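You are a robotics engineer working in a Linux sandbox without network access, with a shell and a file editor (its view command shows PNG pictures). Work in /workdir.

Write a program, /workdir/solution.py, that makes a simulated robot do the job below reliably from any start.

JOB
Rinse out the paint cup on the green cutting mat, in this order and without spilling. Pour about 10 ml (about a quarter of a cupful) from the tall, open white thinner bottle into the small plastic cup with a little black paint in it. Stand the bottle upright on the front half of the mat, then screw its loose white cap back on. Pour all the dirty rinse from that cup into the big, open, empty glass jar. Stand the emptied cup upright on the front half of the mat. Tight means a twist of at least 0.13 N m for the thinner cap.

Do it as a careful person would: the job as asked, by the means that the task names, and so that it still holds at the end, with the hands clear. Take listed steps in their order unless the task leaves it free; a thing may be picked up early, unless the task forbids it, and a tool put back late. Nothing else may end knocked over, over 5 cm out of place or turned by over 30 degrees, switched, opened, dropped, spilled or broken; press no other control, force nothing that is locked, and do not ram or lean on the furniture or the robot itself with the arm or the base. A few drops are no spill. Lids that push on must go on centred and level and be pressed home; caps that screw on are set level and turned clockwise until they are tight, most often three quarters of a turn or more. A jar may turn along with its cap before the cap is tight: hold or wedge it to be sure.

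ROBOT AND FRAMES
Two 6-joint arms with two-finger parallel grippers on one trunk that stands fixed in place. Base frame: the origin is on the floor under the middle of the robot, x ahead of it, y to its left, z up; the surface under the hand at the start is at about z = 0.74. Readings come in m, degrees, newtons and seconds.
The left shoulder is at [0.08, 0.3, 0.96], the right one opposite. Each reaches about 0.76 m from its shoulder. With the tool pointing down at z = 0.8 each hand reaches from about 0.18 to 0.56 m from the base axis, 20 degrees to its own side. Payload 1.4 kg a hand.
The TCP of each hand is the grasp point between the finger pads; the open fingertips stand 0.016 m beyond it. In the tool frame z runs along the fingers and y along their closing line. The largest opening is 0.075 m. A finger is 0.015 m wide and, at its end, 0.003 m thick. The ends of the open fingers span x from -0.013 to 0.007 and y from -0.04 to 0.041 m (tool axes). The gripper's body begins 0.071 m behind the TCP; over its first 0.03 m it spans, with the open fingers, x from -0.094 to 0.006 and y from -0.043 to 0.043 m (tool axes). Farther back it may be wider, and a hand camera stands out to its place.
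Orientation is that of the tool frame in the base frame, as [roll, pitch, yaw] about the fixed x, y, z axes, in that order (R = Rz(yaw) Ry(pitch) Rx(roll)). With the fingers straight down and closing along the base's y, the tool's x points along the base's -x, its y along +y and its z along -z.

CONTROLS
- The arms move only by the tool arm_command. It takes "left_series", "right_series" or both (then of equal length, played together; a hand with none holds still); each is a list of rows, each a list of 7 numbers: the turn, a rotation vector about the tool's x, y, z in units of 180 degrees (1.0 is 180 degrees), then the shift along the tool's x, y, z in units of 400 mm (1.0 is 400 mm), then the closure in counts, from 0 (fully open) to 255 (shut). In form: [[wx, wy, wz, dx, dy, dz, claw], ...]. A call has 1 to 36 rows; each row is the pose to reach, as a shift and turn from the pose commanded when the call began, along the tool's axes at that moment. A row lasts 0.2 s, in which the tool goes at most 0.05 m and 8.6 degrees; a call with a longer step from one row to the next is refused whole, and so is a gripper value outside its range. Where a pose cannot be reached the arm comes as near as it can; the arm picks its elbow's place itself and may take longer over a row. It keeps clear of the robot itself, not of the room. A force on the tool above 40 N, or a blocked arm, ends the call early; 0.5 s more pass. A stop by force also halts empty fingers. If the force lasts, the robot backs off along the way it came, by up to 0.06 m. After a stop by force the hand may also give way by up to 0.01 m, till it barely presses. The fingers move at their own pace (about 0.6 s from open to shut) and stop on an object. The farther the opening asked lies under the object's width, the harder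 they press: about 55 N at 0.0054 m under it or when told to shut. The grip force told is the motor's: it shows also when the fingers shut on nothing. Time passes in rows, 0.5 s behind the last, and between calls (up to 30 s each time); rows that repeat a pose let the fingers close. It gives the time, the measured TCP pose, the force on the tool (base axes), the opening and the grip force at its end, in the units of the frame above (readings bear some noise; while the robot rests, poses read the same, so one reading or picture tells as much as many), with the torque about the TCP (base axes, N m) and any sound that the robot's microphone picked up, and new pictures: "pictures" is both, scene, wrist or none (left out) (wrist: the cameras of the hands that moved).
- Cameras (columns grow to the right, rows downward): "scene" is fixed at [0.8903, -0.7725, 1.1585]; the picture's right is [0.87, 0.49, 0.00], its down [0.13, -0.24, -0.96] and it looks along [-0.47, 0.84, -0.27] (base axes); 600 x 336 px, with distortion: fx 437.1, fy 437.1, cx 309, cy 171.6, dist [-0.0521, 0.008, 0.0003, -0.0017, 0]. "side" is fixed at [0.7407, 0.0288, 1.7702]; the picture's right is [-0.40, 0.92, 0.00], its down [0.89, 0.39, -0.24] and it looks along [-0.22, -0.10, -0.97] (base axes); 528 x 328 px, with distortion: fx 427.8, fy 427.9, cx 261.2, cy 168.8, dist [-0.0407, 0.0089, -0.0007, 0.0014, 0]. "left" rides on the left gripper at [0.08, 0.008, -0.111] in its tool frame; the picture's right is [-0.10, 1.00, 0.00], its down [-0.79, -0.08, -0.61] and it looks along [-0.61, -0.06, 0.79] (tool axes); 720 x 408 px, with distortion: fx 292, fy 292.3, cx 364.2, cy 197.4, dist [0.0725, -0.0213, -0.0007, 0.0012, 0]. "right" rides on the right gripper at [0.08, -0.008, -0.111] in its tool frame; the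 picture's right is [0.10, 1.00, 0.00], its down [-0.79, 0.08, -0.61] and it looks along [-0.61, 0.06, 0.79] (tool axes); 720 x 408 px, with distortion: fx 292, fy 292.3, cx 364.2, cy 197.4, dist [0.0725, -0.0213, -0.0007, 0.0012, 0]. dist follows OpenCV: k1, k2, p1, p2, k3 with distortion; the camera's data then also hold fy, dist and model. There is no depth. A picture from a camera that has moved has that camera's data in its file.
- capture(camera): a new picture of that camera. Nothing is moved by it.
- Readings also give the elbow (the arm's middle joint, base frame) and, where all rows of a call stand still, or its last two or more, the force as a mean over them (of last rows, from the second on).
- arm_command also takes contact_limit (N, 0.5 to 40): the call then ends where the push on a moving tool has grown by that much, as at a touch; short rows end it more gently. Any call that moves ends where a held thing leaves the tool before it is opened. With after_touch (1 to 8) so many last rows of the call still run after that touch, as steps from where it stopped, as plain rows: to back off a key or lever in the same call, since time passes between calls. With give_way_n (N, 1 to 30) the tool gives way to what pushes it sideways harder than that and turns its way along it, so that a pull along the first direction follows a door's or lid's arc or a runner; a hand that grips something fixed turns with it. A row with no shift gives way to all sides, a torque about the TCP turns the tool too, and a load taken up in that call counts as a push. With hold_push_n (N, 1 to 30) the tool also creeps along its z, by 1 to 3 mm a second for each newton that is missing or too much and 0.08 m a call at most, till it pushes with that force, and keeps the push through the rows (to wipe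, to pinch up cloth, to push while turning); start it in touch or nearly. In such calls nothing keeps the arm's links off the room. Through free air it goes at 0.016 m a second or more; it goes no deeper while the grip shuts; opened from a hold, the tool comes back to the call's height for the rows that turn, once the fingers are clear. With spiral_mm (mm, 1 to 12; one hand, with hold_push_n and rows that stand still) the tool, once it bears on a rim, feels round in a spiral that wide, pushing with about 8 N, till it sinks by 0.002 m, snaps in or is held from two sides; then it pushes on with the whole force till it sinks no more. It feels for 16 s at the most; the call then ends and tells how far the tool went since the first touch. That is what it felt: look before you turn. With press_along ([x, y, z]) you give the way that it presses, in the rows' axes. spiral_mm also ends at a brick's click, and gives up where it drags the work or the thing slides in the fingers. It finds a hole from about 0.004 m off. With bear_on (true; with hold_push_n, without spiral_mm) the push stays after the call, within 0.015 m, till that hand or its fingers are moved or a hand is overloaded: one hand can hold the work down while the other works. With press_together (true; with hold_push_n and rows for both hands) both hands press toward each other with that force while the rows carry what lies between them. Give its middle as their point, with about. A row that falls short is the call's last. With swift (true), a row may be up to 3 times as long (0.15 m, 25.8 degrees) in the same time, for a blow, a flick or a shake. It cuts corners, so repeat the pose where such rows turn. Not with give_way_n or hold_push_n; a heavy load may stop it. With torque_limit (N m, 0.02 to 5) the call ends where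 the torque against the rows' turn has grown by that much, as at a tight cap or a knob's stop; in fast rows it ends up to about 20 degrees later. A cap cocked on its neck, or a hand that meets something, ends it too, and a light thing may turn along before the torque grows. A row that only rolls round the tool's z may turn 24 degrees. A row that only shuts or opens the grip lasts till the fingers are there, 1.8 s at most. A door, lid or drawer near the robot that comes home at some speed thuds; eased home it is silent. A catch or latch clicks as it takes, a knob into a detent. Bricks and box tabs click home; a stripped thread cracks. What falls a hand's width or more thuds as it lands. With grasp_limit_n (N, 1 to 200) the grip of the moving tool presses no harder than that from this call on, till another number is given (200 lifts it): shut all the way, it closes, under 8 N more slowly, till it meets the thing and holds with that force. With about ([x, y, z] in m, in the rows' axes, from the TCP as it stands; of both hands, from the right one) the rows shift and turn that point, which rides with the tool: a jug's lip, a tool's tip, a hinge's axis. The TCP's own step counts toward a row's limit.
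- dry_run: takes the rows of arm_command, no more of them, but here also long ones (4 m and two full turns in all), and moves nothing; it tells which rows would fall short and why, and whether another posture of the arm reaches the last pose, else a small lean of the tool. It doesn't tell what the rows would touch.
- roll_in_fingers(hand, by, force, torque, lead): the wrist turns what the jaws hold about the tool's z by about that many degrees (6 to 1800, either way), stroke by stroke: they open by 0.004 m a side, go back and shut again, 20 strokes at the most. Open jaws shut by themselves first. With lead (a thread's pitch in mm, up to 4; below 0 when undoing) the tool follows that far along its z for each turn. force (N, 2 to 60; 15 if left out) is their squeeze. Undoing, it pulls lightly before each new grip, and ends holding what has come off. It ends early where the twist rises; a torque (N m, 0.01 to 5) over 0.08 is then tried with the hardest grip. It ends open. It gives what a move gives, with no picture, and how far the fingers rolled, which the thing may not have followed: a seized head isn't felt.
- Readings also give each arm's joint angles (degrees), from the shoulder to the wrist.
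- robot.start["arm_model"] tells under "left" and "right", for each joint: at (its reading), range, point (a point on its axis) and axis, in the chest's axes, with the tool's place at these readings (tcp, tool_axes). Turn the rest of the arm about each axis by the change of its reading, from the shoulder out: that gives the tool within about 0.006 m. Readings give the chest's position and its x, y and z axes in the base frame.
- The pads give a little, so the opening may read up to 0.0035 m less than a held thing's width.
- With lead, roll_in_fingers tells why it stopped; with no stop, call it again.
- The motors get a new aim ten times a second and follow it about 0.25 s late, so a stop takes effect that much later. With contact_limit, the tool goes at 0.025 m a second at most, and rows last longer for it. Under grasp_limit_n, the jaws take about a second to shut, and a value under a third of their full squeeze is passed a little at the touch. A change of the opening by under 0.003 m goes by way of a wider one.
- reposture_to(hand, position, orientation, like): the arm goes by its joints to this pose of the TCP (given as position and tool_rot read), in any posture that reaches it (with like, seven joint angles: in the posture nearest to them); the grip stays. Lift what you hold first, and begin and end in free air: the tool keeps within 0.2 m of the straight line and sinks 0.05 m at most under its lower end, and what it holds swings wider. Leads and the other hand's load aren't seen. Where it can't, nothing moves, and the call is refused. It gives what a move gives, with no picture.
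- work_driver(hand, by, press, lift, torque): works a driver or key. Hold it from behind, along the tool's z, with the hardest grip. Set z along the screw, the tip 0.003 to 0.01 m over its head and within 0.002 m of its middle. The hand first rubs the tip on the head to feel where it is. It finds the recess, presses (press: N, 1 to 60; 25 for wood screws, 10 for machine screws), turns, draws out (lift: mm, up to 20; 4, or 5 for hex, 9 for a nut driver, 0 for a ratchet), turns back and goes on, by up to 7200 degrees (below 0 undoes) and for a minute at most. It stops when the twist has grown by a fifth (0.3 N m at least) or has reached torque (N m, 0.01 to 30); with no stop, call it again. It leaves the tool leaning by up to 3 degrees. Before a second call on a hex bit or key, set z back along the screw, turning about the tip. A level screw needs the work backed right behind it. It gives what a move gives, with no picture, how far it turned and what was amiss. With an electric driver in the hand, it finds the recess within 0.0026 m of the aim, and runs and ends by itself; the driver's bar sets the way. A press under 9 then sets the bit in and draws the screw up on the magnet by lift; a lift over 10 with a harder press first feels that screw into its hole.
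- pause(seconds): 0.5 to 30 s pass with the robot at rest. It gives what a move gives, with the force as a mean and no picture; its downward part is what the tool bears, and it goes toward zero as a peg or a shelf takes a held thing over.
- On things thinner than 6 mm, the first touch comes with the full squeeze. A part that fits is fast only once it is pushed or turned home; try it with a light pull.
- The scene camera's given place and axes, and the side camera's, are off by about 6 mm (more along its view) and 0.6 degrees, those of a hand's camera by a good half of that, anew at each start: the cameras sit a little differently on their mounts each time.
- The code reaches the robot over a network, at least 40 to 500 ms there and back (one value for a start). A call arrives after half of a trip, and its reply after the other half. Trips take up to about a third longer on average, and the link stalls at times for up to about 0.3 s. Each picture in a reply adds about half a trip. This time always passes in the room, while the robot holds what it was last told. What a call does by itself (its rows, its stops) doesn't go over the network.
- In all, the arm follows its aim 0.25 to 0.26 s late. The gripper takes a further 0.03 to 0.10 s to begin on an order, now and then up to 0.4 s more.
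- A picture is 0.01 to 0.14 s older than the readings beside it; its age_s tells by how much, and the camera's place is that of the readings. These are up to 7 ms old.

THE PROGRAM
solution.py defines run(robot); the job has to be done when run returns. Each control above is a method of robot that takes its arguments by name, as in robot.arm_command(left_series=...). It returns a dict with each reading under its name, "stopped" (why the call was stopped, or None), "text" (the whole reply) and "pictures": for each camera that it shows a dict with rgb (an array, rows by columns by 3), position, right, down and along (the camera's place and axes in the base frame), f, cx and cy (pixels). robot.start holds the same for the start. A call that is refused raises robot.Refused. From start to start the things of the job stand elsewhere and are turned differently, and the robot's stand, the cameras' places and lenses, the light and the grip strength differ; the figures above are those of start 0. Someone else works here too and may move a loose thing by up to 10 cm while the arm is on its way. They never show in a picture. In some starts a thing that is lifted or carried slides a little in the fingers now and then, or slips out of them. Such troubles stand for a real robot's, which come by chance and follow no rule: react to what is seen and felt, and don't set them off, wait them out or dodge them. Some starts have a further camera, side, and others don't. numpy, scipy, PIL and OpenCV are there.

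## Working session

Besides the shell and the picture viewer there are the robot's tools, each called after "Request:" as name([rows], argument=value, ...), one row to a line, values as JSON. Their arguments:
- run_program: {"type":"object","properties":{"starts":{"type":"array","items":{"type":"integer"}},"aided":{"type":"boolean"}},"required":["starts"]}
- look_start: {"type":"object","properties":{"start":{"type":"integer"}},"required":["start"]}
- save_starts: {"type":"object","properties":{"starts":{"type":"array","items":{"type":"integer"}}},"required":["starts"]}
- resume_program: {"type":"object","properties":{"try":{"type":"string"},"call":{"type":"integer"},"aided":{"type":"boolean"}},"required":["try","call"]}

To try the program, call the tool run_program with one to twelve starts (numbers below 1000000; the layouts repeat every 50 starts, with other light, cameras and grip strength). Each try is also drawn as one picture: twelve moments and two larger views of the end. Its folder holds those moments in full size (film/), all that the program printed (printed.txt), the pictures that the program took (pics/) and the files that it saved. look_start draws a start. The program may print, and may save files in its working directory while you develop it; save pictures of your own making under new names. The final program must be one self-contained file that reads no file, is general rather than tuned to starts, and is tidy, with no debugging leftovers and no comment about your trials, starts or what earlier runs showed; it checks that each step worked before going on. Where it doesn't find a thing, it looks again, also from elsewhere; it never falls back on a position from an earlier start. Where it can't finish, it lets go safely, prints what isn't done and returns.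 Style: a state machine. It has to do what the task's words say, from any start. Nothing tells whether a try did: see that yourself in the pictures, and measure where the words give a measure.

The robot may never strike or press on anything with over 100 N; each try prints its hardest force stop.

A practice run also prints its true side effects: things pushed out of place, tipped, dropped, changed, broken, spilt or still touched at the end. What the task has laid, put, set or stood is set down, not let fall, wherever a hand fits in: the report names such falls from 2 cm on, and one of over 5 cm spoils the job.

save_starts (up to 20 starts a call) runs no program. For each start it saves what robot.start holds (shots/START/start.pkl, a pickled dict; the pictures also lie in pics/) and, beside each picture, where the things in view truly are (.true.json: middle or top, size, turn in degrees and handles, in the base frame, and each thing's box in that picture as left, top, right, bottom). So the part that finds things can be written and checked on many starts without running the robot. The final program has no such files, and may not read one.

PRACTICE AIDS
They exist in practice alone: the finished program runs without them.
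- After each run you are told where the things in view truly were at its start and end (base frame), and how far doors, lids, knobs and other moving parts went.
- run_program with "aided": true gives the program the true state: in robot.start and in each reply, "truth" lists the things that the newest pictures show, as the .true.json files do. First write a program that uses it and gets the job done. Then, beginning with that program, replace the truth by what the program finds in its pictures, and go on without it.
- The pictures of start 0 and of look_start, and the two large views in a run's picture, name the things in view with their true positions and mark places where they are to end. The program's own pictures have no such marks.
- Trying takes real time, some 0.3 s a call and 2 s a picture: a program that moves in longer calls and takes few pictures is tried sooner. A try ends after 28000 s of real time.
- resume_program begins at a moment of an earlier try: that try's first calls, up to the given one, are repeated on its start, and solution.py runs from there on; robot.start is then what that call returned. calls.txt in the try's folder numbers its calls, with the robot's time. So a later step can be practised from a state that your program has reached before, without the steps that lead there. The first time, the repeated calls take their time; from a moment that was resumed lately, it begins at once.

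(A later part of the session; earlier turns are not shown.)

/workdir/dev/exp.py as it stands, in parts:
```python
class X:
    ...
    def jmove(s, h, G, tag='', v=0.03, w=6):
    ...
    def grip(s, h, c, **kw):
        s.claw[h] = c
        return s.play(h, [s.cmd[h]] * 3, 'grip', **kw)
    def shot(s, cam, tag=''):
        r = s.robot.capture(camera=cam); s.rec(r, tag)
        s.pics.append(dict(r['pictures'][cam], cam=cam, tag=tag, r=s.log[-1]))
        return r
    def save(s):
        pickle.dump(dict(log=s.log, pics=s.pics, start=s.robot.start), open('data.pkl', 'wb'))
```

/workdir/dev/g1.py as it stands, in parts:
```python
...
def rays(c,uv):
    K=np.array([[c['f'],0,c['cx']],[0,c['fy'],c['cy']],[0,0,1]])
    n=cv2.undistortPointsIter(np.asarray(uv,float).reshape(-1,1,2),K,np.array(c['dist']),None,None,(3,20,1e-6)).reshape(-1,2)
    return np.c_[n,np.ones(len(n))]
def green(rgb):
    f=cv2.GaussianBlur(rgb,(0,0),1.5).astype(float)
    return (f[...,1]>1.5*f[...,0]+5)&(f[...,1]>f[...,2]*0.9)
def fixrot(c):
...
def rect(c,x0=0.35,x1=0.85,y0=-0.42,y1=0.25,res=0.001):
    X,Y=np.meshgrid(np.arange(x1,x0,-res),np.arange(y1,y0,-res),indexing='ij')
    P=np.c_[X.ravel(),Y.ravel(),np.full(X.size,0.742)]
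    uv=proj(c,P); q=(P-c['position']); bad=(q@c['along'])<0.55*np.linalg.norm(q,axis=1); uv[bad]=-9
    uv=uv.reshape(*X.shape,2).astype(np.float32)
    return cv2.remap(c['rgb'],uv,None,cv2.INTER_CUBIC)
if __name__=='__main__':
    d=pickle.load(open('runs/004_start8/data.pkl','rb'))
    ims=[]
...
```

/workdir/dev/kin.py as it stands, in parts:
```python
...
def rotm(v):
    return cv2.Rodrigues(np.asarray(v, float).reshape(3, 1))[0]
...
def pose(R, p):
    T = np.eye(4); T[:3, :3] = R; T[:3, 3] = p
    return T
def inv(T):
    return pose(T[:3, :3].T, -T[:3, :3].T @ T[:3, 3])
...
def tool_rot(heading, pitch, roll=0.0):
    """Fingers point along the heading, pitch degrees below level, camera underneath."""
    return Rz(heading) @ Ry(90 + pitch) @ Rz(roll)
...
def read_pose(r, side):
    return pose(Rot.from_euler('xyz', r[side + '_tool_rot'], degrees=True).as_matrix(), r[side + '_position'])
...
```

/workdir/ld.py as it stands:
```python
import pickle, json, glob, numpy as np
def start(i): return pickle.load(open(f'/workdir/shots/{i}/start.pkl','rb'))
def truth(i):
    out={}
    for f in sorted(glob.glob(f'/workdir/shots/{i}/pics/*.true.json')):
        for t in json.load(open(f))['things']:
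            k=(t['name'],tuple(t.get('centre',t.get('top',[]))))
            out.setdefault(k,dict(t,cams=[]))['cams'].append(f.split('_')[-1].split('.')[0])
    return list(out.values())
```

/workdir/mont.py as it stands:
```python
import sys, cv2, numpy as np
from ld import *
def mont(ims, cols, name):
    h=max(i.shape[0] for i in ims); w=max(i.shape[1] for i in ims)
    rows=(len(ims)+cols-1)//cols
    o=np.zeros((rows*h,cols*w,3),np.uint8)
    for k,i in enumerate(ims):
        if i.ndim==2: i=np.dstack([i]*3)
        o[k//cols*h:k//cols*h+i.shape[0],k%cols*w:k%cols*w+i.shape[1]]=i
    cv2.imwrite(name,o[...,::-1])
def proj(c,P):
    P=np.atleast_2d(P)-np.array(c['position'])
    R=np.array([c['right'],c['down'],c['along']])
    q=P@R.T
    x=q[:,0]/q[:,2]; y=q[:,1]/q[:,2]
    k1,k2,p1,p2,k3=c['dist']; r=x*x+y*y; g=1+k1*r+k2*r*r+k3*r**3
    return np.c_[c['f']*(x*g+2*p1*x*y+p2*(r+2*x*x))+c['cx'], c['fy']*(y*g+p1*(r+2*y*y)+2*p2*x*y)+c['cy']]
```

View /workdir/v/a.png

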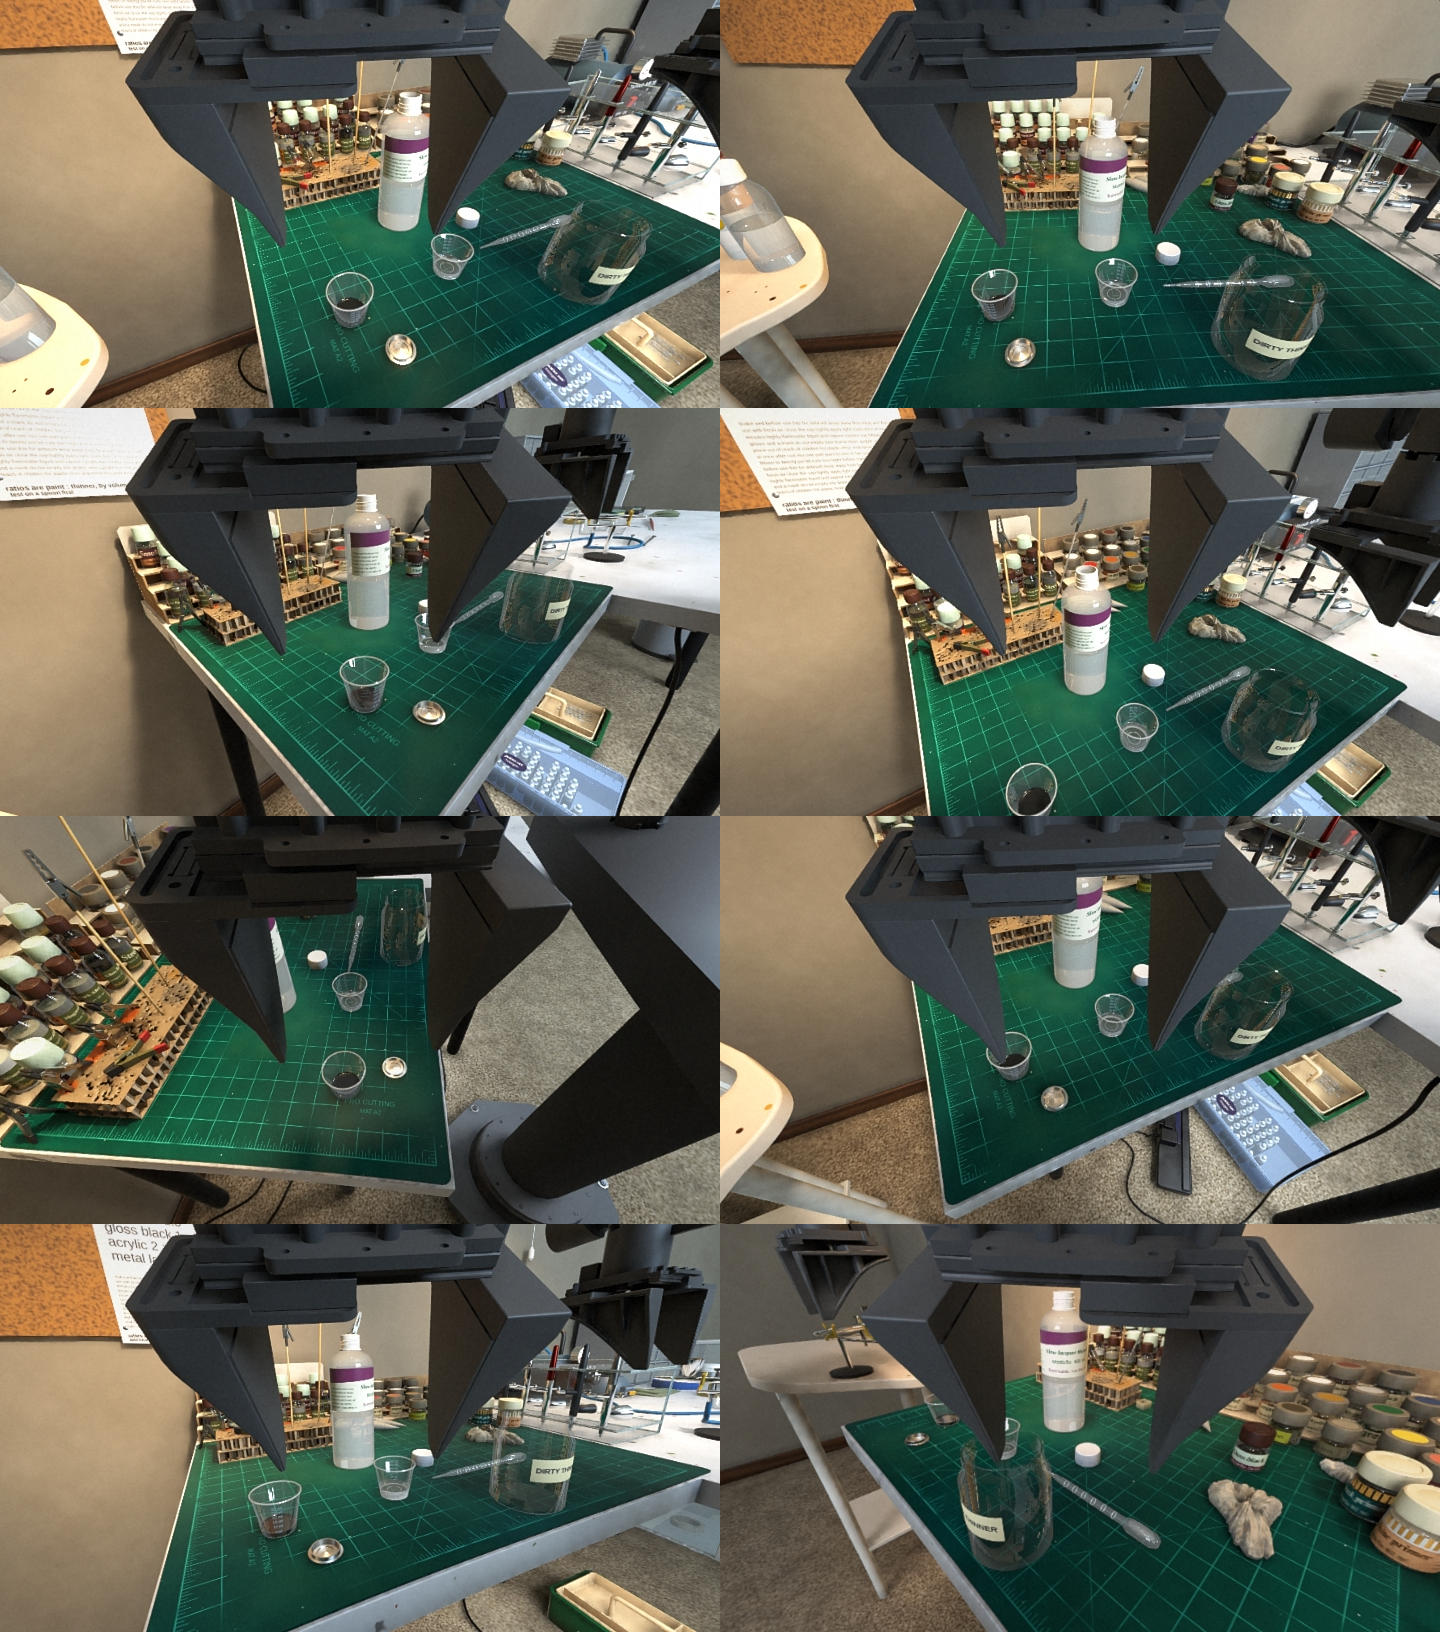

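```bash
cd /workdir; cat >> mont.py <<'E'
def load(run):
    d=pickle.load(open(glob.glob(f'/workdir/runs/{run}*/data.pkl')[0],'rb'))
    last=d['start']
    for l in d['log']:
        if 'left_position' in l: last=l
        else:
            for k,v in last.items():
                if k not in l and k!='pictures': l[k]=v
    return d
E
sed -i "s#d=pickle.load(open('runs/004_start8/data.pkl','rb'))#d=load('004')#" dev/g1.py; python3 dev/g1.py;  python3 -c "
from mont import *
d=load('004'); print(d['log'][0]['text'])"
```

```text
left0 [-2.34 -1.73  1.08] track [-0.9  0.7 -3.2] [0.1 0.8 0. ] [6.1, -2.3, 1.7] [0.03, 0.08, 0.0]
left1 [-2.88 -1.54  1.02] track [-1.9  2.2  1.8] [-0.2 -0.1 -0.4] [-4.3, 5.2, -2.1] [-0.04, 0.01, -0.08]
left2 [-2.12 -1.55  0.71] track [-0.7 -1.4 -2.4] [0.5 0.3 0.4] [4.9, -2.8, 0.9] [0.07, 0.12, 0.1]
left3 [-1.92 -2.14  1.36] track [-1.1  1.2  1.8] [-0.2 -0.1 -0.2] [-6.7, 4.3, -3.7] [-0.08, -0.03, -0.02]
left4 [-1.73 -3.08  1.47] track [ 1.4 -2.1  4.4] [-0.2 -1.2  0. ] [-5.8, 0.2, 0.7] [0.01, -0.08, 0.08]
left5 [-1.62 -2.01  1.81] track [ 0.3  1.1 -3.7] [ 0.3  0.4 -0.2] [5.8, -2.1, 1.0] [0.0, 0.03, -0.04]
left6 [-2.63 -1.4   0.63] track [ 0.8  0.6 -1.7] [ 0.2  0.3 -0. ] [5.2, -2.8, 0.5] [0.02, 0.09, 0.0]
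right0 [-0.34  1.   -1.63] track [-1.2 -0.8 -4. ] [-0.3  1.1 -0.1] [4.6, 2.0, 0.1] [0.04, -0.01, 0.09]
right1 [-0.95  0.45 -1.56] track [-1.6 -1.5  1.6] [0.1 0.  0.2] [-3.4, -3.3, -1.2] [0.07, 0.02, 0.06]
right2 [ 0.09  1.74 -1.38] track [-0.1  0.5 -1.4] [-0.2  0.6 -0.1] [2.6, 0.3, 0.6] [-0.06, -0.05, -0.09]
right3 [-0.2   0.87 -1.61] track [-0.9 -1.   1.8] [0.1 0.  0.1] [-7.9, -4.2, -3.9] [0.05, -0.02, 0.03]
right4 [-0.33  1.74 -1.46] track [2.5 1.5 5.3] [ 0.3 -1.  -0. ] [-1.8, -0.9, 0.4] [-0.07, 0.01, -0.06]
right5 [-0.92  0.66 -1.68] track [ 1.1 -1.5 -3.7] [-0.4  0.7  0.1] [-0.4, -0.6, 0.1] [0.0, 0.03, 0.0]
right6 [-0.26  0.47 -1.14] track [ 0.9 -0.3 -1. ] [-0.1  0.6  0.2] [4.6, 4.2, -1.0] [-0.07, 0.08, -0.02]
time: 1.8
left_position: [0.3991, 0.1507, 0.9268]
left_tool_rot: [-179.8, 14.2, 160.1]
left_force: [6.1, -2.3, 1.7]
left_ft_torque: [0.03, 0.08, 0.0]
left_gripper_width: 0.075
left_gripper_force: 0.1
left_joint angles: [23.7, 18.8, 0.0, 94.0, 53.1, 90.7, 3.6]
left_elbow: [0.156, 0.2582, 1.21]
right_position: [0.3979, -0.3003, 0.8845]
right_tool_rot: [-179.6, 0.2, -179.6]
right_force: [0.0, 0.0, 0.7]
right_ft_torque: [0.0, -0.05, -0.03]
right_gripper_width: 0.075
right_gripper_force: 0.1
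right_joint angles: [0.2, 26.8, 0.0, 93.2, 59.8, 90.4, -0.2]
right_elbow: [0.199, -0.3, 1.1962]
left joints allow a turn about the tool's z of: [120.0, -120.0]
chest position: [-0.0001, 0.0001, 0.9599]
chest axes: [[1.0, 0.0, 0.0], [0.0, 1.0, 0.0], [0.0, 0.0, 1.0]]
```

View /workdir/v/a.png

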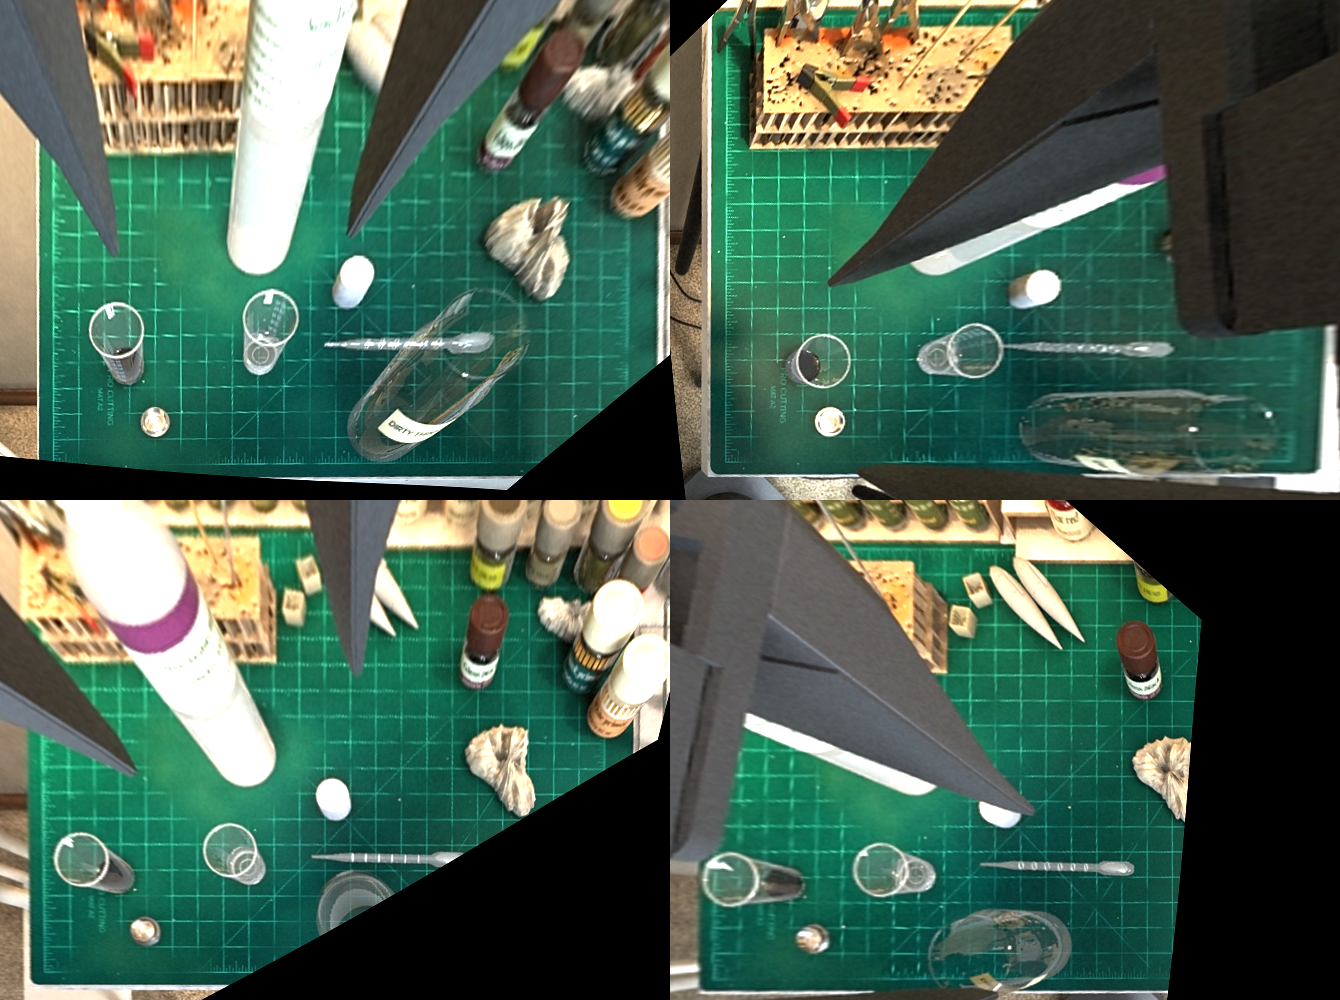

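```bash
cd /workdir; cat > dev/g2.py <<'E'
from g1 import *
def ridges(c,sig=1.0):
    rgb=c['rgb']; g=rgb[...,1].astype(np.float32)+rgb[...,2]*0.5
    s=cv2.GaussianBlur(g,(0,0),sig); bg=cv2.GaussianBlur(g,(0,0),4)
    gy,gx=np.gradient(s)
    xx=cv2.filter2D(s,-1,np.array([[1,-2,1]],np.float32)); yy=cv2.filter2D(s,-1,np.array([[1],[-2],[1]],np.float32)); xy=np.gradient(gx,axis=0)
    root=np.sqrt((xx-yy)**2/4+xy**2); l1=(xx+yy)/2-root; l2=(xx+yy)/2+root
    th=0.5*np.arctan2(2*xy,xx-yy)+np.pi/2; nx,ny=np.cos(th),np.sin(th)
    t=-(gx*nx+gy*ny)/np.minimum(l1,-1e-6)
    m=cv2.erode(green(rgb).astype(np.uint8),np.ones((5,5),np.uint8))>0
    k=m&(-l1>0.02*bg+0.5)&(np.abs(l2)<-0.4*l1)&(np.abs(t)<0.55)
    v,u=np.nonzero(k)
    return np.c_[u+(t*nx)[k],v+(t*ny)[k]],np.c_[-ny[k],nx[k]]
def ground(R,p,r,z=0.742):
    d=r@R.T
    return p[:2]+d[:,:2]*((z-p[2])/d[:,2])[:,None]
def fit(c,S=np.array([.0238,.0238]),free=False):
    c,w=fixrot(c); R=np.array([c['right'],c['down'],c['along']]).T; R=Rot.from_matrix(R).as_matrix(); p=np.array(c['position'])
    uv,t=ridges(c); r=rays(c,uv); rt=rays(c,uv+t); rn=rays(c,uv+t[:,::-1]*[1,-1])
    ok=(r@R.T)[:,2]<-0.15; uv,r,rt,rn=uv[ok],r[ok],rt[ok],rn[ok]
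    G=ground(R,p,r); D=ground(R,p,rt)-G; D/=np.linalg.norm(D,axis=1)[:,None]
    ax=np.argmin(np.abs(D),1); I=np.arange(len(ax)); px=np.abs((ground(R,p,rn)-G)[I,ax])
    ok=(np.abs(D).min(1)<0.25)&(px<0.004); uv,r,ax,px,G=uv[ok],r[ok],ax[ok],px[ok],G[ok]; I=np.arange(len(ax))
    rel=(G-p[:2])[I,ax]
    sc=np.arange(0.85,1.15,0.003)
    Z=np.array([[np.exp(2j*np.pi*rel[ax==a]*s/S[a]).sum() for a in (0,1)] for s in sc]); b=np.abs(Z).sum(1).argmax()
    p=p.copy(); p[2]=0.742+(p[2]-0.742)*sc[b]; o=p[:2]+np.angle(Z[b])/2/np.pi*S
    def res(x):
        SS=S*[1+x[6]*free,1]
        g=((ground(rotm(x[:3])@R,p+x[3:6],r)-o)/SS)[I,ax]
        return (g-np.round(g))*SS[ax]/px
    x=np.zeros(7)
    for s in (1.5,0.5): x=least_squares(res,x,loss='cauchy',f_scale=s,x_scale=0.01).x
    e=res(x); R=rotm(x[:3])@R
    return dict(c,right=R[:,0],down=R[:,1],along=R[:,2],position=p+x[3:6]),o,x[6],e,(r,ax,uv,px)
if __name__=='__main__':
    d=load('004')
    for p in d['pics']:
        t=time.time();c,o,k,e,_=fit(p,free=True)
        print(p['tag'],len(e),(np.abs(e)<1).mean().round(2),np.median(np.abs(e)).round(2),round(k,4),((c['position']-p['position'])*1000).round(1),(o%0.0238*1000).round(1),round(time.time()-t,2))
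E
python3 dev/g2.py
```

```text
left0 3947 0.93 0.11 -0.0009 [ -1.4  -2.1 -18.7] [19.5  5.1] 0.14
left1 5330 0.91 0.13 -0.0002 [ -0.7  -4.4 -18.2] [17.5 20.8] 0.11
left2 2580 0.9 0.11 -0.0006 [ -0.8  -1.9 -13.2] [20.3 10.1] 0.09
left3 4211 0.96 0.09 -0.0002 [  4.1   0.1 -22.1] [3.1 5.3] 0.1
left4 3709 0.89 0.13 0.0014 [  6.7  -0.1 -19.2] [10.9 11.1] 0.1
left5 3331 0.92 0.11 -0.0007 [  2.7   0.5 -20.6] [23.2  4.4] 0.1
left6 2670 0.91 0.12 -0.0007 [ -0.3  -1.9 -11.1] [15.9  3. ] 0.09
right0 5425 0.94 0.11 0.0015 [  2.8  -0.3 -16.1] [15.5 10.4] 0.11
right1 5944 0.91 0.15 0.0009 [  1.8  -2.3 -17.2] [10.2 17.3] 0.12
right2 4530 0.95 0.1 0.0019 [  0.7   0.3 -12.4] [14.8  5.3] 0.11
right3 4605 0.97 0.1 0.002 [  3.2   1.4 -18.9] [18.7 15.7] 0.11
right4 5739 0.96 0.13 0.0011 [ -1.5   2.2 -16.7] [18.6  8.7] 0.11
right5 5262 0.92 0.12 0.0002 [  1.5   0.8 -16.5] [11.9 15.2] 0.11
right6 3970 0.92 0.12 0.0015 [  1.1   0.9 -11.6] [ 7.6 16.9] 0.1
```

```bash
cd /workdir; cat > dev/g3.py <<'E'
from g2 import *
d=load('004'); S=np.array([.025,.025]); C=[]
for p in d['pics']:
    c,o,k,e,_=fit(p,S)
    im=rect(c,x0=0.33,x1=0.85,y0=-0.45,y1=0.28)
    m=green(im); ys=np.nonzero(m[200:].sum(0)>12)[0]; xs=np.nonzero(m.sum(1)>25)[0]
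    Rn=np.array([p['right'],p['down'],p['along']]).T; Rt=np.array([c['right'],c['down'],c['along']]).T
    M=read_pose(p['r'],p['cam']); tcp=c['position']+Rt@Rn.T@(M[:3,3]-p['position'])
    dt=tcp-M[:3,3]
    print(p['tag'],(dt*1000).round(1),((o-dt[:2])%0.025*1000).round(1),'edges y',(0.28-ys[[0,-1]]*0.001-dt[1]).round(4),'x',round(0.85-xs[-1]*0.001-dt[0],4), 'rel',((0.28-ys[[0,-1]]*0.001-o[1])%0.025).round(4),round((0.85-xs[-1]*0.001-o[0])%0.025,4))
E
python3 dev/g3.py
```

```text
left0 [ 2.  -3.1 -2.1] [ 3.5 23.2] edges y [ 0.2111 -0.3769] x 0.367 rel [0.0129 0.0249] 0.0135
left1 [ 1.5 -5.4 -3. ] [ 4.8 23.9] edges y [ 0.2114 -0.3766] x 0.3665 rel [0.0125 0.0245] 0.0117
left2 [ 1.8 -2.1  0.7] [ 3.5 23.9] edges y [ 0.2121 -0.3709] x 0.3672 rel [0.0132 0.0052] 0.0137
left3 [ 7.2 -0.2 -2.8] [ 3.7 23.3] edges y [ 0.2112 -0.3768] x 0.3238 rel [0.0129 0.0249] 0.0201
left4 [12.7 -2.8 -3. ] [2.  0.1] edges y [ 0.2138 -0.3752] x 0.3653 rel [0.0137 0.0247] 0.0133
left5 [ 6.4 -0.2 -3.9] [ 3.  23.2] edges y [ 0.2112 -0.3778] x 0.3666 rel [0.013 0.024] 0.0135
left6 [ 1.6 -2.2  0.4] [ 4.2 22.5] edges y [ 0.2102 -0.3728] x 0.3664 rel [0.0127 0.0047] 0.0121
right0 [ 1.2 -3.6 -5.9] [24.4 24.1] edges y [ 0.2126 -0.3774] x 0.3628 rel [0.0135 0.0235] 0.0134
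right1 [ 0.4 -6.  -6.4] [22.6  2.2] edges y [ 0.216 -0.374] x 0.3606 rel [0.0138 0.0238] 0.013
right2 [ 0.4 -1.7 -5.8] [24.6 21.5] edges y [ 0.2087 -0.3753] x 0.3636 rel [0.0121 0.0031] 0.014
right3 [ 2.2 -2.  -6.1] [0.1 0.9] edges y [ 0.215 -0.375] x 0.3638 rel [0.014 0.024] 0.0138
right4 [-2.6  0.3 -3.6] [ 0.  22.5] edges y [ 0.2107 -0.2753] x 0.3646 rel [0.0132 0.0022] 0.0146
right5 [ 0.7 -3.4 -4.1] [22.2  1.1] edges y [ 0.2144 -0.3756] x 0.3613 rel [0.0133 0.0233] 0.014
right6 [ 1.6 -2.  -7.1] [20.8  2.4] edges y [ 0.215 -0.367] x 0.3584 rel [0.0126 0.0056] 0.0126
```

```bash
cd /workdir; cat > dev/e2.py <<'E'
def run(robot):
    x = X(robot)
    try:
        hl, hr = x.cmd['left'].copy(), x.cmd['right'].copy()
        x.jmove('left', pose(tool_rot(-70, 55), (0.40, 0.10, 0.92)))
        for i,(p,hd,pt,rl) in enumerate([((0.42,-0.10,0.88),20,90,0),((0.42,-0.10,0.88),110,90,0),((0.42,-0.08,0.88),70,50,0)]):
            if x.jmove('right', pose(tool_rot(hd,pt,rl),p)): x.shot('left',f'hand{i}')
        x.jmove('right', pose(tool_rot(20,90,0),(0.42,-0.10,0.88)))
        D=inv(x.cmd['right'])
        rows=[[0,0,0]+[float(v) for v in D[:3,:3]@np.array([0,0.01*k,0])/0.4]+[0] for k in range(1,25)]
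        r=robot.dry_run(right_series=rows); print(r)
        x.jmove('right', hr)
        x.jmove('left', pose(tool_rot(-30, 50), (0.53, 0.03, 0.90))); x.shot('left','neck')
        x.jmove('left', pose(tool_rot(-30, 45), (0.47, 0.065, 0.84))); x.shot('left','bottle')
        x.jmove('left', pose(tool_rot(-25, 50), (0.42, 0.15, 0.84)))
        x.jmove('left', pose(tool_rot(-25, 50), (0.44, 0.14, 0.775))); x.shot('left','cup')
        x.jmove('left', pose(tool_rot(-25, 50), (0.42, 0.15, 0.86)))
        x.grip('left',255); x.shot('left','shut'); x.grip('left',128); x.shot('left','half'); x.grip('left',0)
        x.jmove('left', hl)
        x.jmove('right', pose(tool_rot(25, 55), (0.33, -0.16, 0.85))); x.shot('right','jar')
        x.jmove('right', pose(tool_rot(25, 80), (0.36, -0.145, 0.87))); x.shot('right','jar2')
        x.jmove('right', pose(tool_rot(25, 100), (0.38, -0.135, 0.88))); x.shot('right','jar3')
        x.jmove('right', hr)
    finally:
        x.save()
E
cat dev/kin.py dev/exp.py dev/e2.py > solution.py
```

```text
(no output)
```

Request:
run_program(starts=[8], aided=true)

```text
start 8: the program ran to its end; ended at 40 s after 31 calls; force stops 0; side effects: none; picture: runs/005_start8/film.png
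truly, at the start (base frame, m): thinner bottle middle [0.586, -0.002, 0.831], turned -54.0 degrees; paint cup middle [0.468, 0.126, 0.761], turned 71.0 degrees; green cutting mat top [0.49, -0.1, 0.742], turned -90.0 degrees; waste jar middle [0.407, -0.123, 0.788], turned -91.0 degrees; spare airbrush middle [0.498, -0.418, 0.82], turned 162.0 degrees; spare airbrush middle [0.466, 0.452, 0.829], turned -68.0 degrees; spare airbrush holder middle [0.467, 0.438, 0.793], turned -90.0 degrees; spare airbrush middle [0.545, -0.418, 0.82], turned 162.0 degrees; bottle cap middle [0.572, 0.414, 0.868], turned -90.0 degrees; pipette middle [0.485, -0.143, 0.746], turned 88.0 degrees; cotton wad middle [0.575, -0.256, 0.75]; water bottle middle [0.572, 0.414, 0.807], turned -90.0 degrees; spare airbrush middle [0.596, -0.418, 0.82], turned 162.0 degrees; airbrush cup lid middle [0.414, 0.098, 0.745], turned -90.0 degrees; paint cap middle [0.627, -0.361, 0.788], turned -142.0 degrees; bottle cap middle [0.6, 0.465, 0.908], turned -82.0 degrees
truly, at the end (base frame, m): thinner bottle middle [0.586, -0.002, 0.831], turned -54.0 degrees; paint cup middle [0.468, 0.126, 0.761], turned 71.0 degrees; green cutting mat top [0.49, -0.1, 0.742], turned -90.0 degrees; waste jar middle [0.407, -0.123, 0.788], turned -91.0 degrees; spare airbrush middle [0.498, -0.418, 0.82], turned 162.0 degrees; spare airbrush middle [0.466, 0.452, 0.829], turned -68.0 degrees; spare airbrush middle [0.545, -0.418, 0.82], turned 162.0 degrees; spare airbrush holder middle [0.467, 0.438, 0.793], turned -90.0 degrees; pipette middle [0.485, -0.143, 0.746], turned 88.0 degrees; bottle cap middle [0.572, 0.414, 0.868], turned -90.0 degrees; cotton wad middle [0.575, -0.256, 0.75]; water bottle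 middle [0.572, 0.414, 0.807], turned -90.0 degrees; spare airbrush middle [0.596, -0.418, 0.82], turned 162.0 degrees; airbrush cup lid middle [0.414, 0.098, 0.745], turned -90.0 degrees; paint cap middle [0.627, -0.361, 0.788], turned -142.0 degrees; primer jar middle [0.627, -0.361, 0.768], turned -142.0 degrees
truly, parts that move: silver stick's clip lever turns from 0 (shut) to 20 (open) degrees: -0 at the start, -0 to -0 on the way, -0 at the end; beige stick's clip lever turns from 0 (shut) to 20 (open) degrees: -0 at the start, -0 to -0 on the way, -0 at the end; pipette bulb slides from 0 (shut) to 5 (open) mm: -0 at the start, -0 to -0 on the way, -0 at the end; red clamp lever turns from 0 (shut) to 40 (open) degrees: -0 at the start, -0 to -0 on the way, -0 at the end
at the shoulder); short by 0.011 m and 0.0 degrees; no clear posture reaches the last pose from here)', 'truth': [{'name': 'thinner bottle', 'centre': [0.586, -0.002, 0.831], 'size': [0.061, 0.06, 0.178], 'yaw': -54.0, 'tilt': 0, 'foot_top_z': [0.742, 0.92]}, {'name': 'paint cup', 'centre': [0.468, 0.126, 0.761], 'size': [0.044, 0.043, 0.038], 'yaw': 71.0, 'tilt': 0, 'foot_top_z': [0.742, 0.78]}, {'name': 'green cutting mat', 'top': [0.49, -0.1, 0.742], 'size': [0.5, 0.22], 'yaw': -90.0}, {'name': 'waste jar', 'centre': [0.407, -0.123, 0.788], 'size': [0.068, 0.068, 0.092], 'yaw': -91.0, 'tilt': 0, 'foot_top_z': [0.742, 0.834]}, {'name': 'pipette', 'centre': [0.485, -0.143, 0.746], 'size': [0.152, 0.013, 0.01], 'yaw': 88.0, 'tilt': 2, 'foot_top_z': [0.738, 0.753]}, {'name': 'thinner cup', 'centre': [0.476, -0.005, 0.761], 'size': [0.044, 0.043, 0.038], 'yaw': -130.0, 'tilt': 0, 'foot_top_z': [0.742, 0.78]}, {'name': 'thinner cap', 'centre': [0.54, -0.09, 0.75], 'size': [0.03, 0.03, 0.016], 'yaw':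 -90.0, 'tilt': 0, 'foot_top_z': [0.742, 0.758]}, {'name': 'airbrush cup lid', 'centre': [0.414, 0.098, 0.745], 'size': [0.028, 0.028, 0.006], 'yaw': -90.0, 'tilt': 180, 'foot_top_z': [0.742, 0.748]}, {'name': 'cutting mat', 'centre': [0.587, -0.086, 0.741], 'size': [0.603, 0.451, 0.002], 'yaw': -90.0, 'tilt': 0, 'foot_top_z': [0.74, 0.742]}, {'name': 'cotton wad', 'centre': [0.575, -0.256, 0.75], 'corners': [[0.611, -0.271, 0.748], [0.598, -0.225, 0.747], [0.537, -0.261, 0.75], [0.529, -0.28, 0.747]], 'top_z': 0.765}, {'name': 'paint cap', 'centre': [0.67, -0.23, 0.783], 'size': [0.033, 0.033, 0.017], 'yaw': -90.0, 'tilt': 0, 'foot_top_z': [0.775, 0.792]}, {'name': 'clip stick', 'centre': [0.711, -0.035, 0.855], 'size': [0.009, 0.006, 0.23], 'yaw': -90.0, 'tilt': 20, 'foot_top_z': [0.745, 0.964]}, {'name': "silver stick's clip lever", 'centre': [0.711, -0.063, 0.944], 'moves': 'turns', 'axis': [-1.0, 0.0, 0.0], 'pivot': [0.711, -0.067, 0.942], 'now': -0.0, 'shut_open': [0.0, 20.0]}, {'name': 'paint jar', 'centre': [0.67, -0.23, 0.765], 'size': [0.034, 0.034, 0.047], 'yaw': -90.0, 'tilt': 0, 'foot_top_z': [0.742, 0.789]}, {'name': "beige stick's clip lever", 'centre': [0.704, 0.052, 0.936], 'moves': 'turns', 'axis': [0.91, -0.42, -0.04], 'pivot': [0.706, 0.056, 0.936], 'now': -0.0, 'shut_open': [0.0, 20.0]}, {'name': 'clip stick', 'centre': [0.704, 0.059, 0.852], 'size': [0.01, 0.008, 0.212], 'yaw': -90.0, 'tilt': 2, 'foot_top_z': [0.746, 0.958]}], 'pictures': {}}
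```

```bash
cd /workdir; head -c 1800 runs/005*/printed.txt; python3 -c "
from mont import *
d=load('005')
print([p['tag'] for p in d['pics']])
mont([p['rgb'][::-1,::-1] for p in d['pics'] if p['tag']!='half'],2,'v/a.png')
"
```

```text
{'stopped': None, 'text': 'right hand would fall short: row 11, 12, 13, 14, 15, 16, 17, 18, 19, 20, 21, 22, 23, 24 (row 11: joint 4 at its end (1 is at the shoulder); short by 0.011 m and 0.0 degrees; no clear posture reaches the last pose from here)', 'right hand would fall short': 'row 11, 12, 13, 14, 15, 16, 17, 18, 19, 20, 21, 22, 23, 24 (row 11: joint 4 at its end (1 is at the shoulder); short by 0.011 m and 0.0 degrees; no clear posture reaches the last pose from here)', 'truth': [{'name': 'thinner bottle', 'centre': [0.586, -0.002, 0.831], 'size': [0.061, 0.06, 0.178], 'yaw': -54.0, 'tilt': 0, 'foot_top_z': [0.742, 0.92]}, {'name': 'paint cup', 'centre': [0.468, 0.126, 0.761], 'size': [0.044, 0.043, 0.038], 'yaw': 71.0, 'tilt': 0, 'foot_top_z': [0.742, 0.78]}, {'name': 'green cutting mat', 'top': [0.49, -0.1, 0.742], 'size': [0.5, 0.22], 'yaw': -90.0}, {'name': 'waste jar', 'centre': [0.407, -0.123, 0.788], 'size': [0.068, 0.068, 0.092], 'yaw': -91.0, 'tilt': 0, 'foot_top_z': [0.742, 0.834]}, {'name': 'pipette', 'centre': [0.485, -0.143, 0.746], 'size': [0.152, 0.013, 0.01], 'yaw': 88.0, 'tilt': 2, 'foot_top_z': [0.738, 0.753]}, {'name': 'thinner cup', 'centre': [0.476, -0.005, 0.761], 'size': [0.044, 0.043, 0.038], 'yaw': -130.0, 'tilt': 0, 'foot_top_z': [0.742, 0.78]}, {'name': 'thinner cap', 'centre': [0.54, -0.09, 0.75], 'size': [0.03, 0.03, 0.016], 'yaw': -90.0, 'tilt': 0, 'foot_top_z': [0.742, 0.758]}, {'name': 'airbrush cup lid', 'centre': [0.414, 0.098, 0.745], 'size': [0.028, 0.028, 0.006], 'yaw': -90.0, 'tilt': 180, 'foot_top_z':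 [0.742, 0.748]}, {'name': 'cutting mat', 'centre': [0.587, -0.086, 0.741], 'size': [0.603, 0.451, 0.002], 'yaw': -90.0, 'tilt': 0, 'foot_top_z': [0.74, 0.742]}, {'name': 'cotton wad', 'centre': [0.575, -0.256, 0.75], 'corners':['hand0', 'hand1', 'hand2', 'neck', 'bottle', 'cup', 'shut', 'half', 'jar', 'jar2', 'jar3']
```

View /workdir/v/a.png

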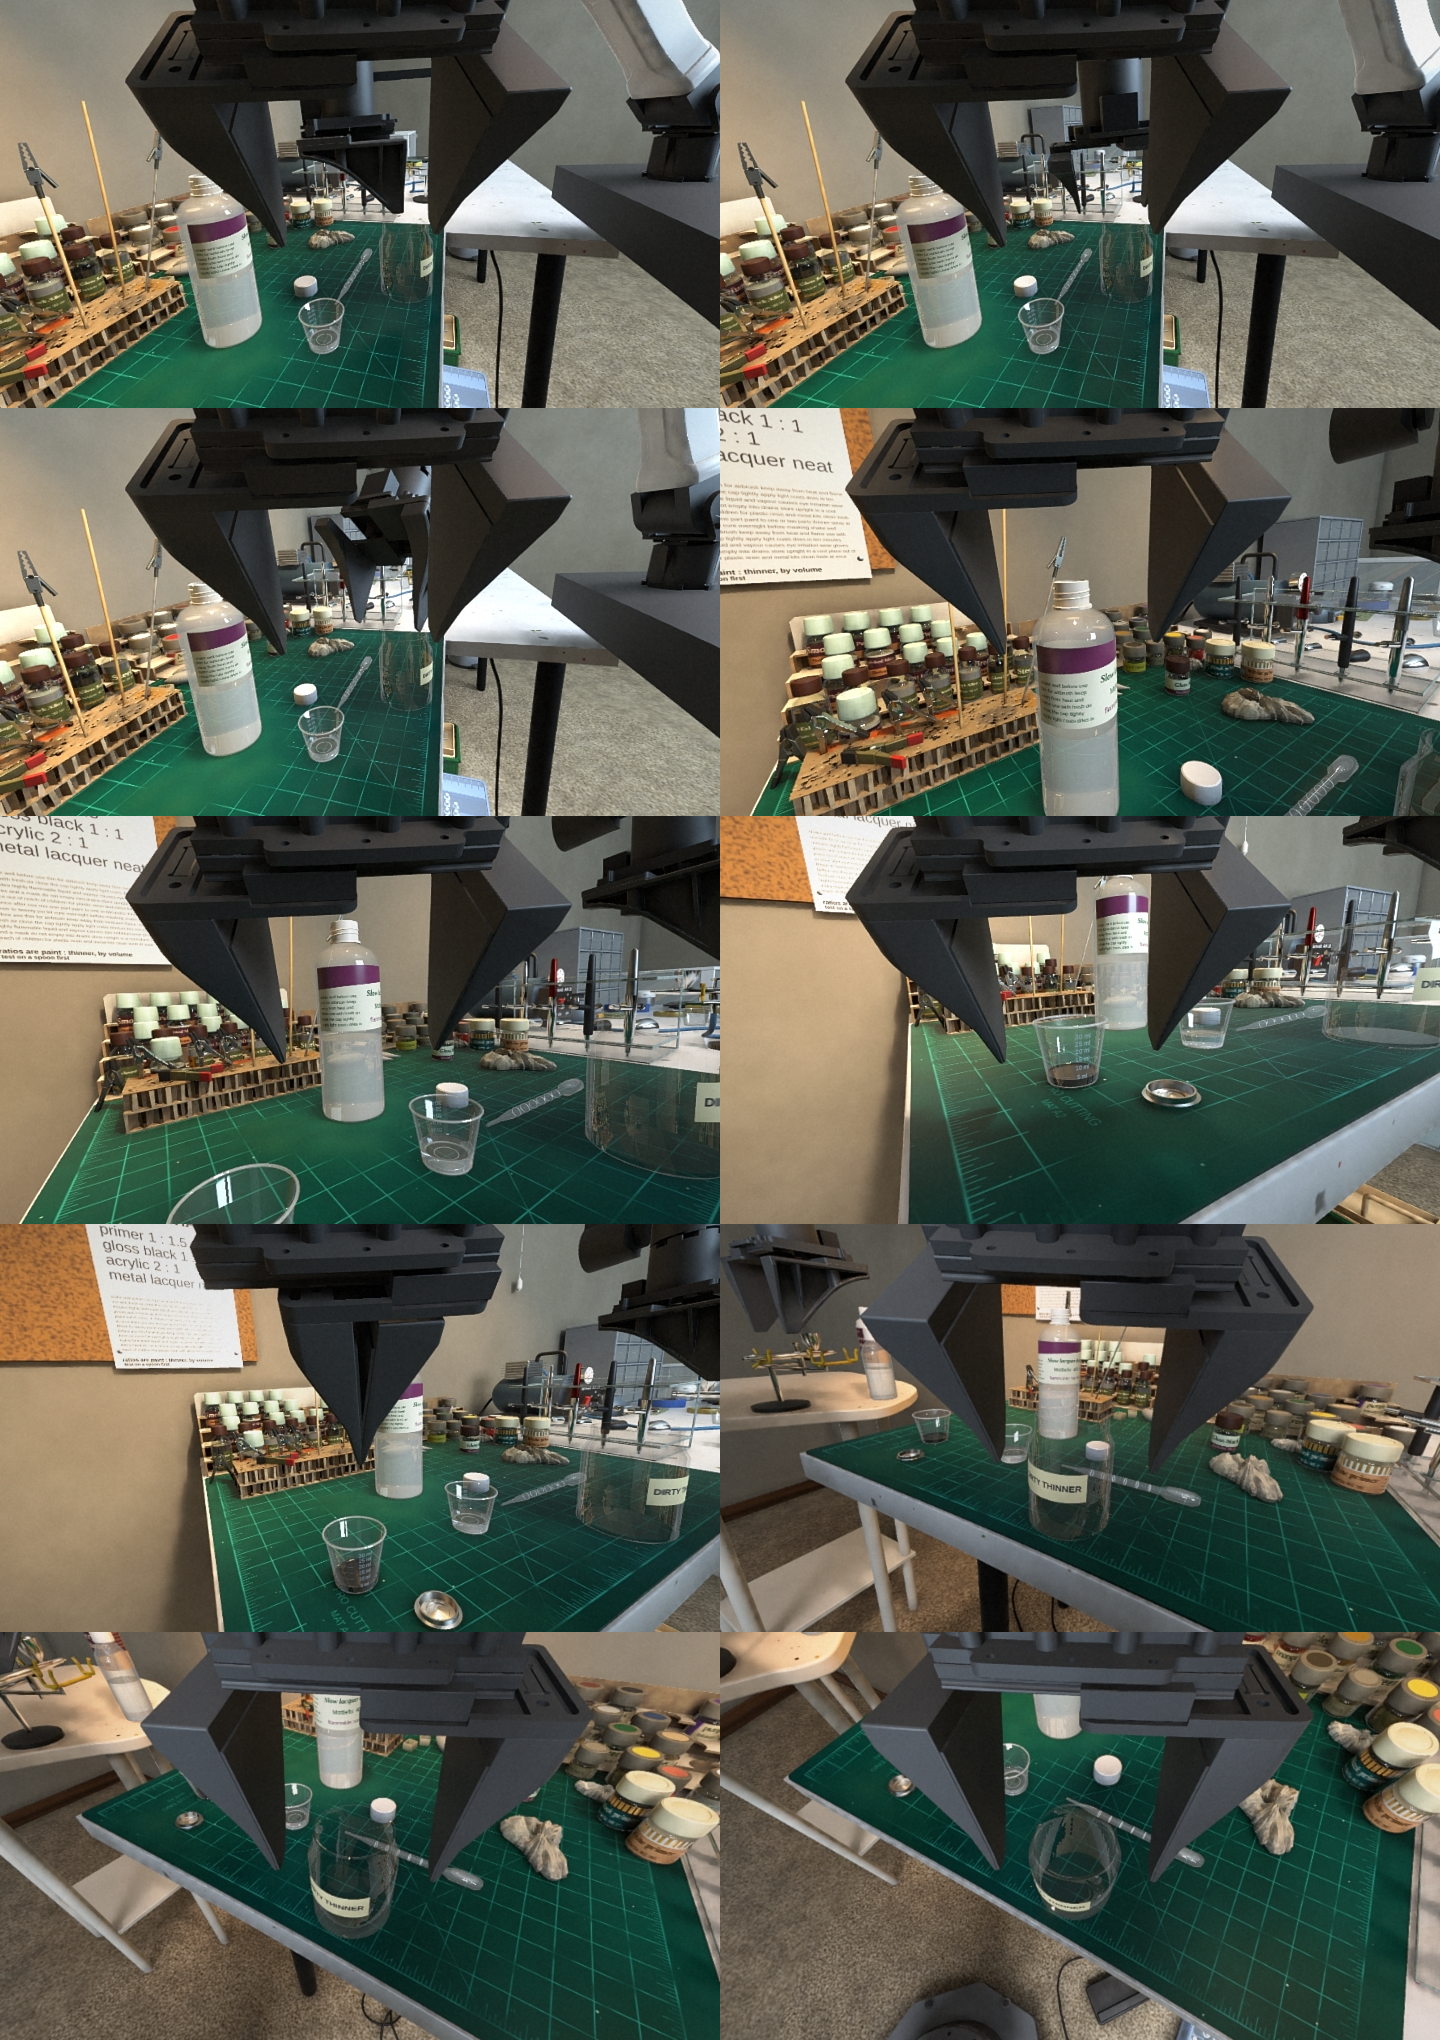

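```bash
cd /workdir; cat > dev/g4.py <<'E'
from g2 import *
S=np.array([.025,.025])
def locate(p,O=np.array([0.001,0.0])):
    c,o,k,e,_=fit(p,S)
    Rn=np.array([p['right'],p['down'],p['along']]).T; Rt=np.array([c['right'],c['down'],c['along']]).T
    M=read_pose(p['r'],p['cam']); tcp=c['position']+Rt@Rn.T@(M[:3,3]-p['position'])
    dt=(tcp-M[:3,3])[:2]
    sh=O-o; sh-=np.round((sh+dt)/0.025)*0.025
    c['position']=c['position']+np.r_[sh,0]
    return c
def plane(c,O,U,V,u0,u1,v0,v1,res,step=0.01,gain=1.0):
    A,B=np.meshgrid(np.arange(u0,u1,res),np.arange(v1,v0,-res))
    P=O+A.reshape(-1,1)*U+B.reshape(-1,1)*V
    im=cv2.remap(c['rgb'],proj(c,P).reshape(*A.shape,2).astype(np.float32),None,cv2.INTER_CUBIC)
    im=cv2.convertScaleAbs(im,alpha=gain)
    for u in np.arange(np.ceil(u0/step),u1/step)*step:
        for v in np.arange(np.ceil(v0/step),v1/step)*step:
            cv2.circle(im,(int(round((u-u0)/res)),int(round((v1-v)/res))),1,(255,0,0) if abs(u)>1e-6 else (0,0,255),-1)
    for v in np.arange(np.ceil(v0/step),v1/step)*step: cv2.putText(im,'%d'%round(v*1000),(0,int((v1-v)/res)+4),0,0.4,(255,255,0))
    return im
def front(c,xy,*a,**k):
    O=np.r_[xy,0.742]; d=O-c['position']; d[2]=0; D=np.linalg.norm(d); d/=D; print('D',D,'camh',c['position'][2]-0.742)
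    return plane(c,O,np.array([d[1],-d[0],0]),np.array([0,0,1.]),*a,**k)
if __name__=='__main__':
    d=load('005'); C={p['tag']:locate(p) for p in d['pics']}
    a=front(C['neck'],(0.586,-0.002),-0.04,0.04,0.11,0.19,0.00015,0.005)
    b=front(C['cup'],(0.468,0.126),-0.03,0.03,-0.01,0.05,0.000112,0.005,gain=1.4)
    c=front(C['jar'],(0.407,-0.123),-0.07,0.07,-0.03,0.11,0.00026,0.01,gain=2.5)
    e=front(C['bottle'],(0.586,-0.002),-0.1,0.1,-0.015,0.185,0.000375,0.01)
    M=read_pose(C['hand0']['r'],'right')
    f=plane(C['hand0'],M[:3,3]+0.0375*M[:3,1],M[:3,0],-M[:3,2],-0.12,0.06,-0.03,0.15,0.00034,gain=2.5)
    g=front(C['shut'],(0.407,-0.123),-0.07,0.07,-0.03,0.11,0.00026,0.01,gain=2)
    mont([a,b,c,e,f,g],3,'v/a.png')
E
python3 dev/g4.py
```

```text
D 0.20788860075921134 camh 0.18741287232384196
D 0.17361056378459352 camh 0.06614726454079989
D 0.2101507363310123 camh 0.14924963329291074
D 0.2756011058276957 camh 0.11337601722915891
D 0.35603249733198855 camh 0.1439276925299655
```

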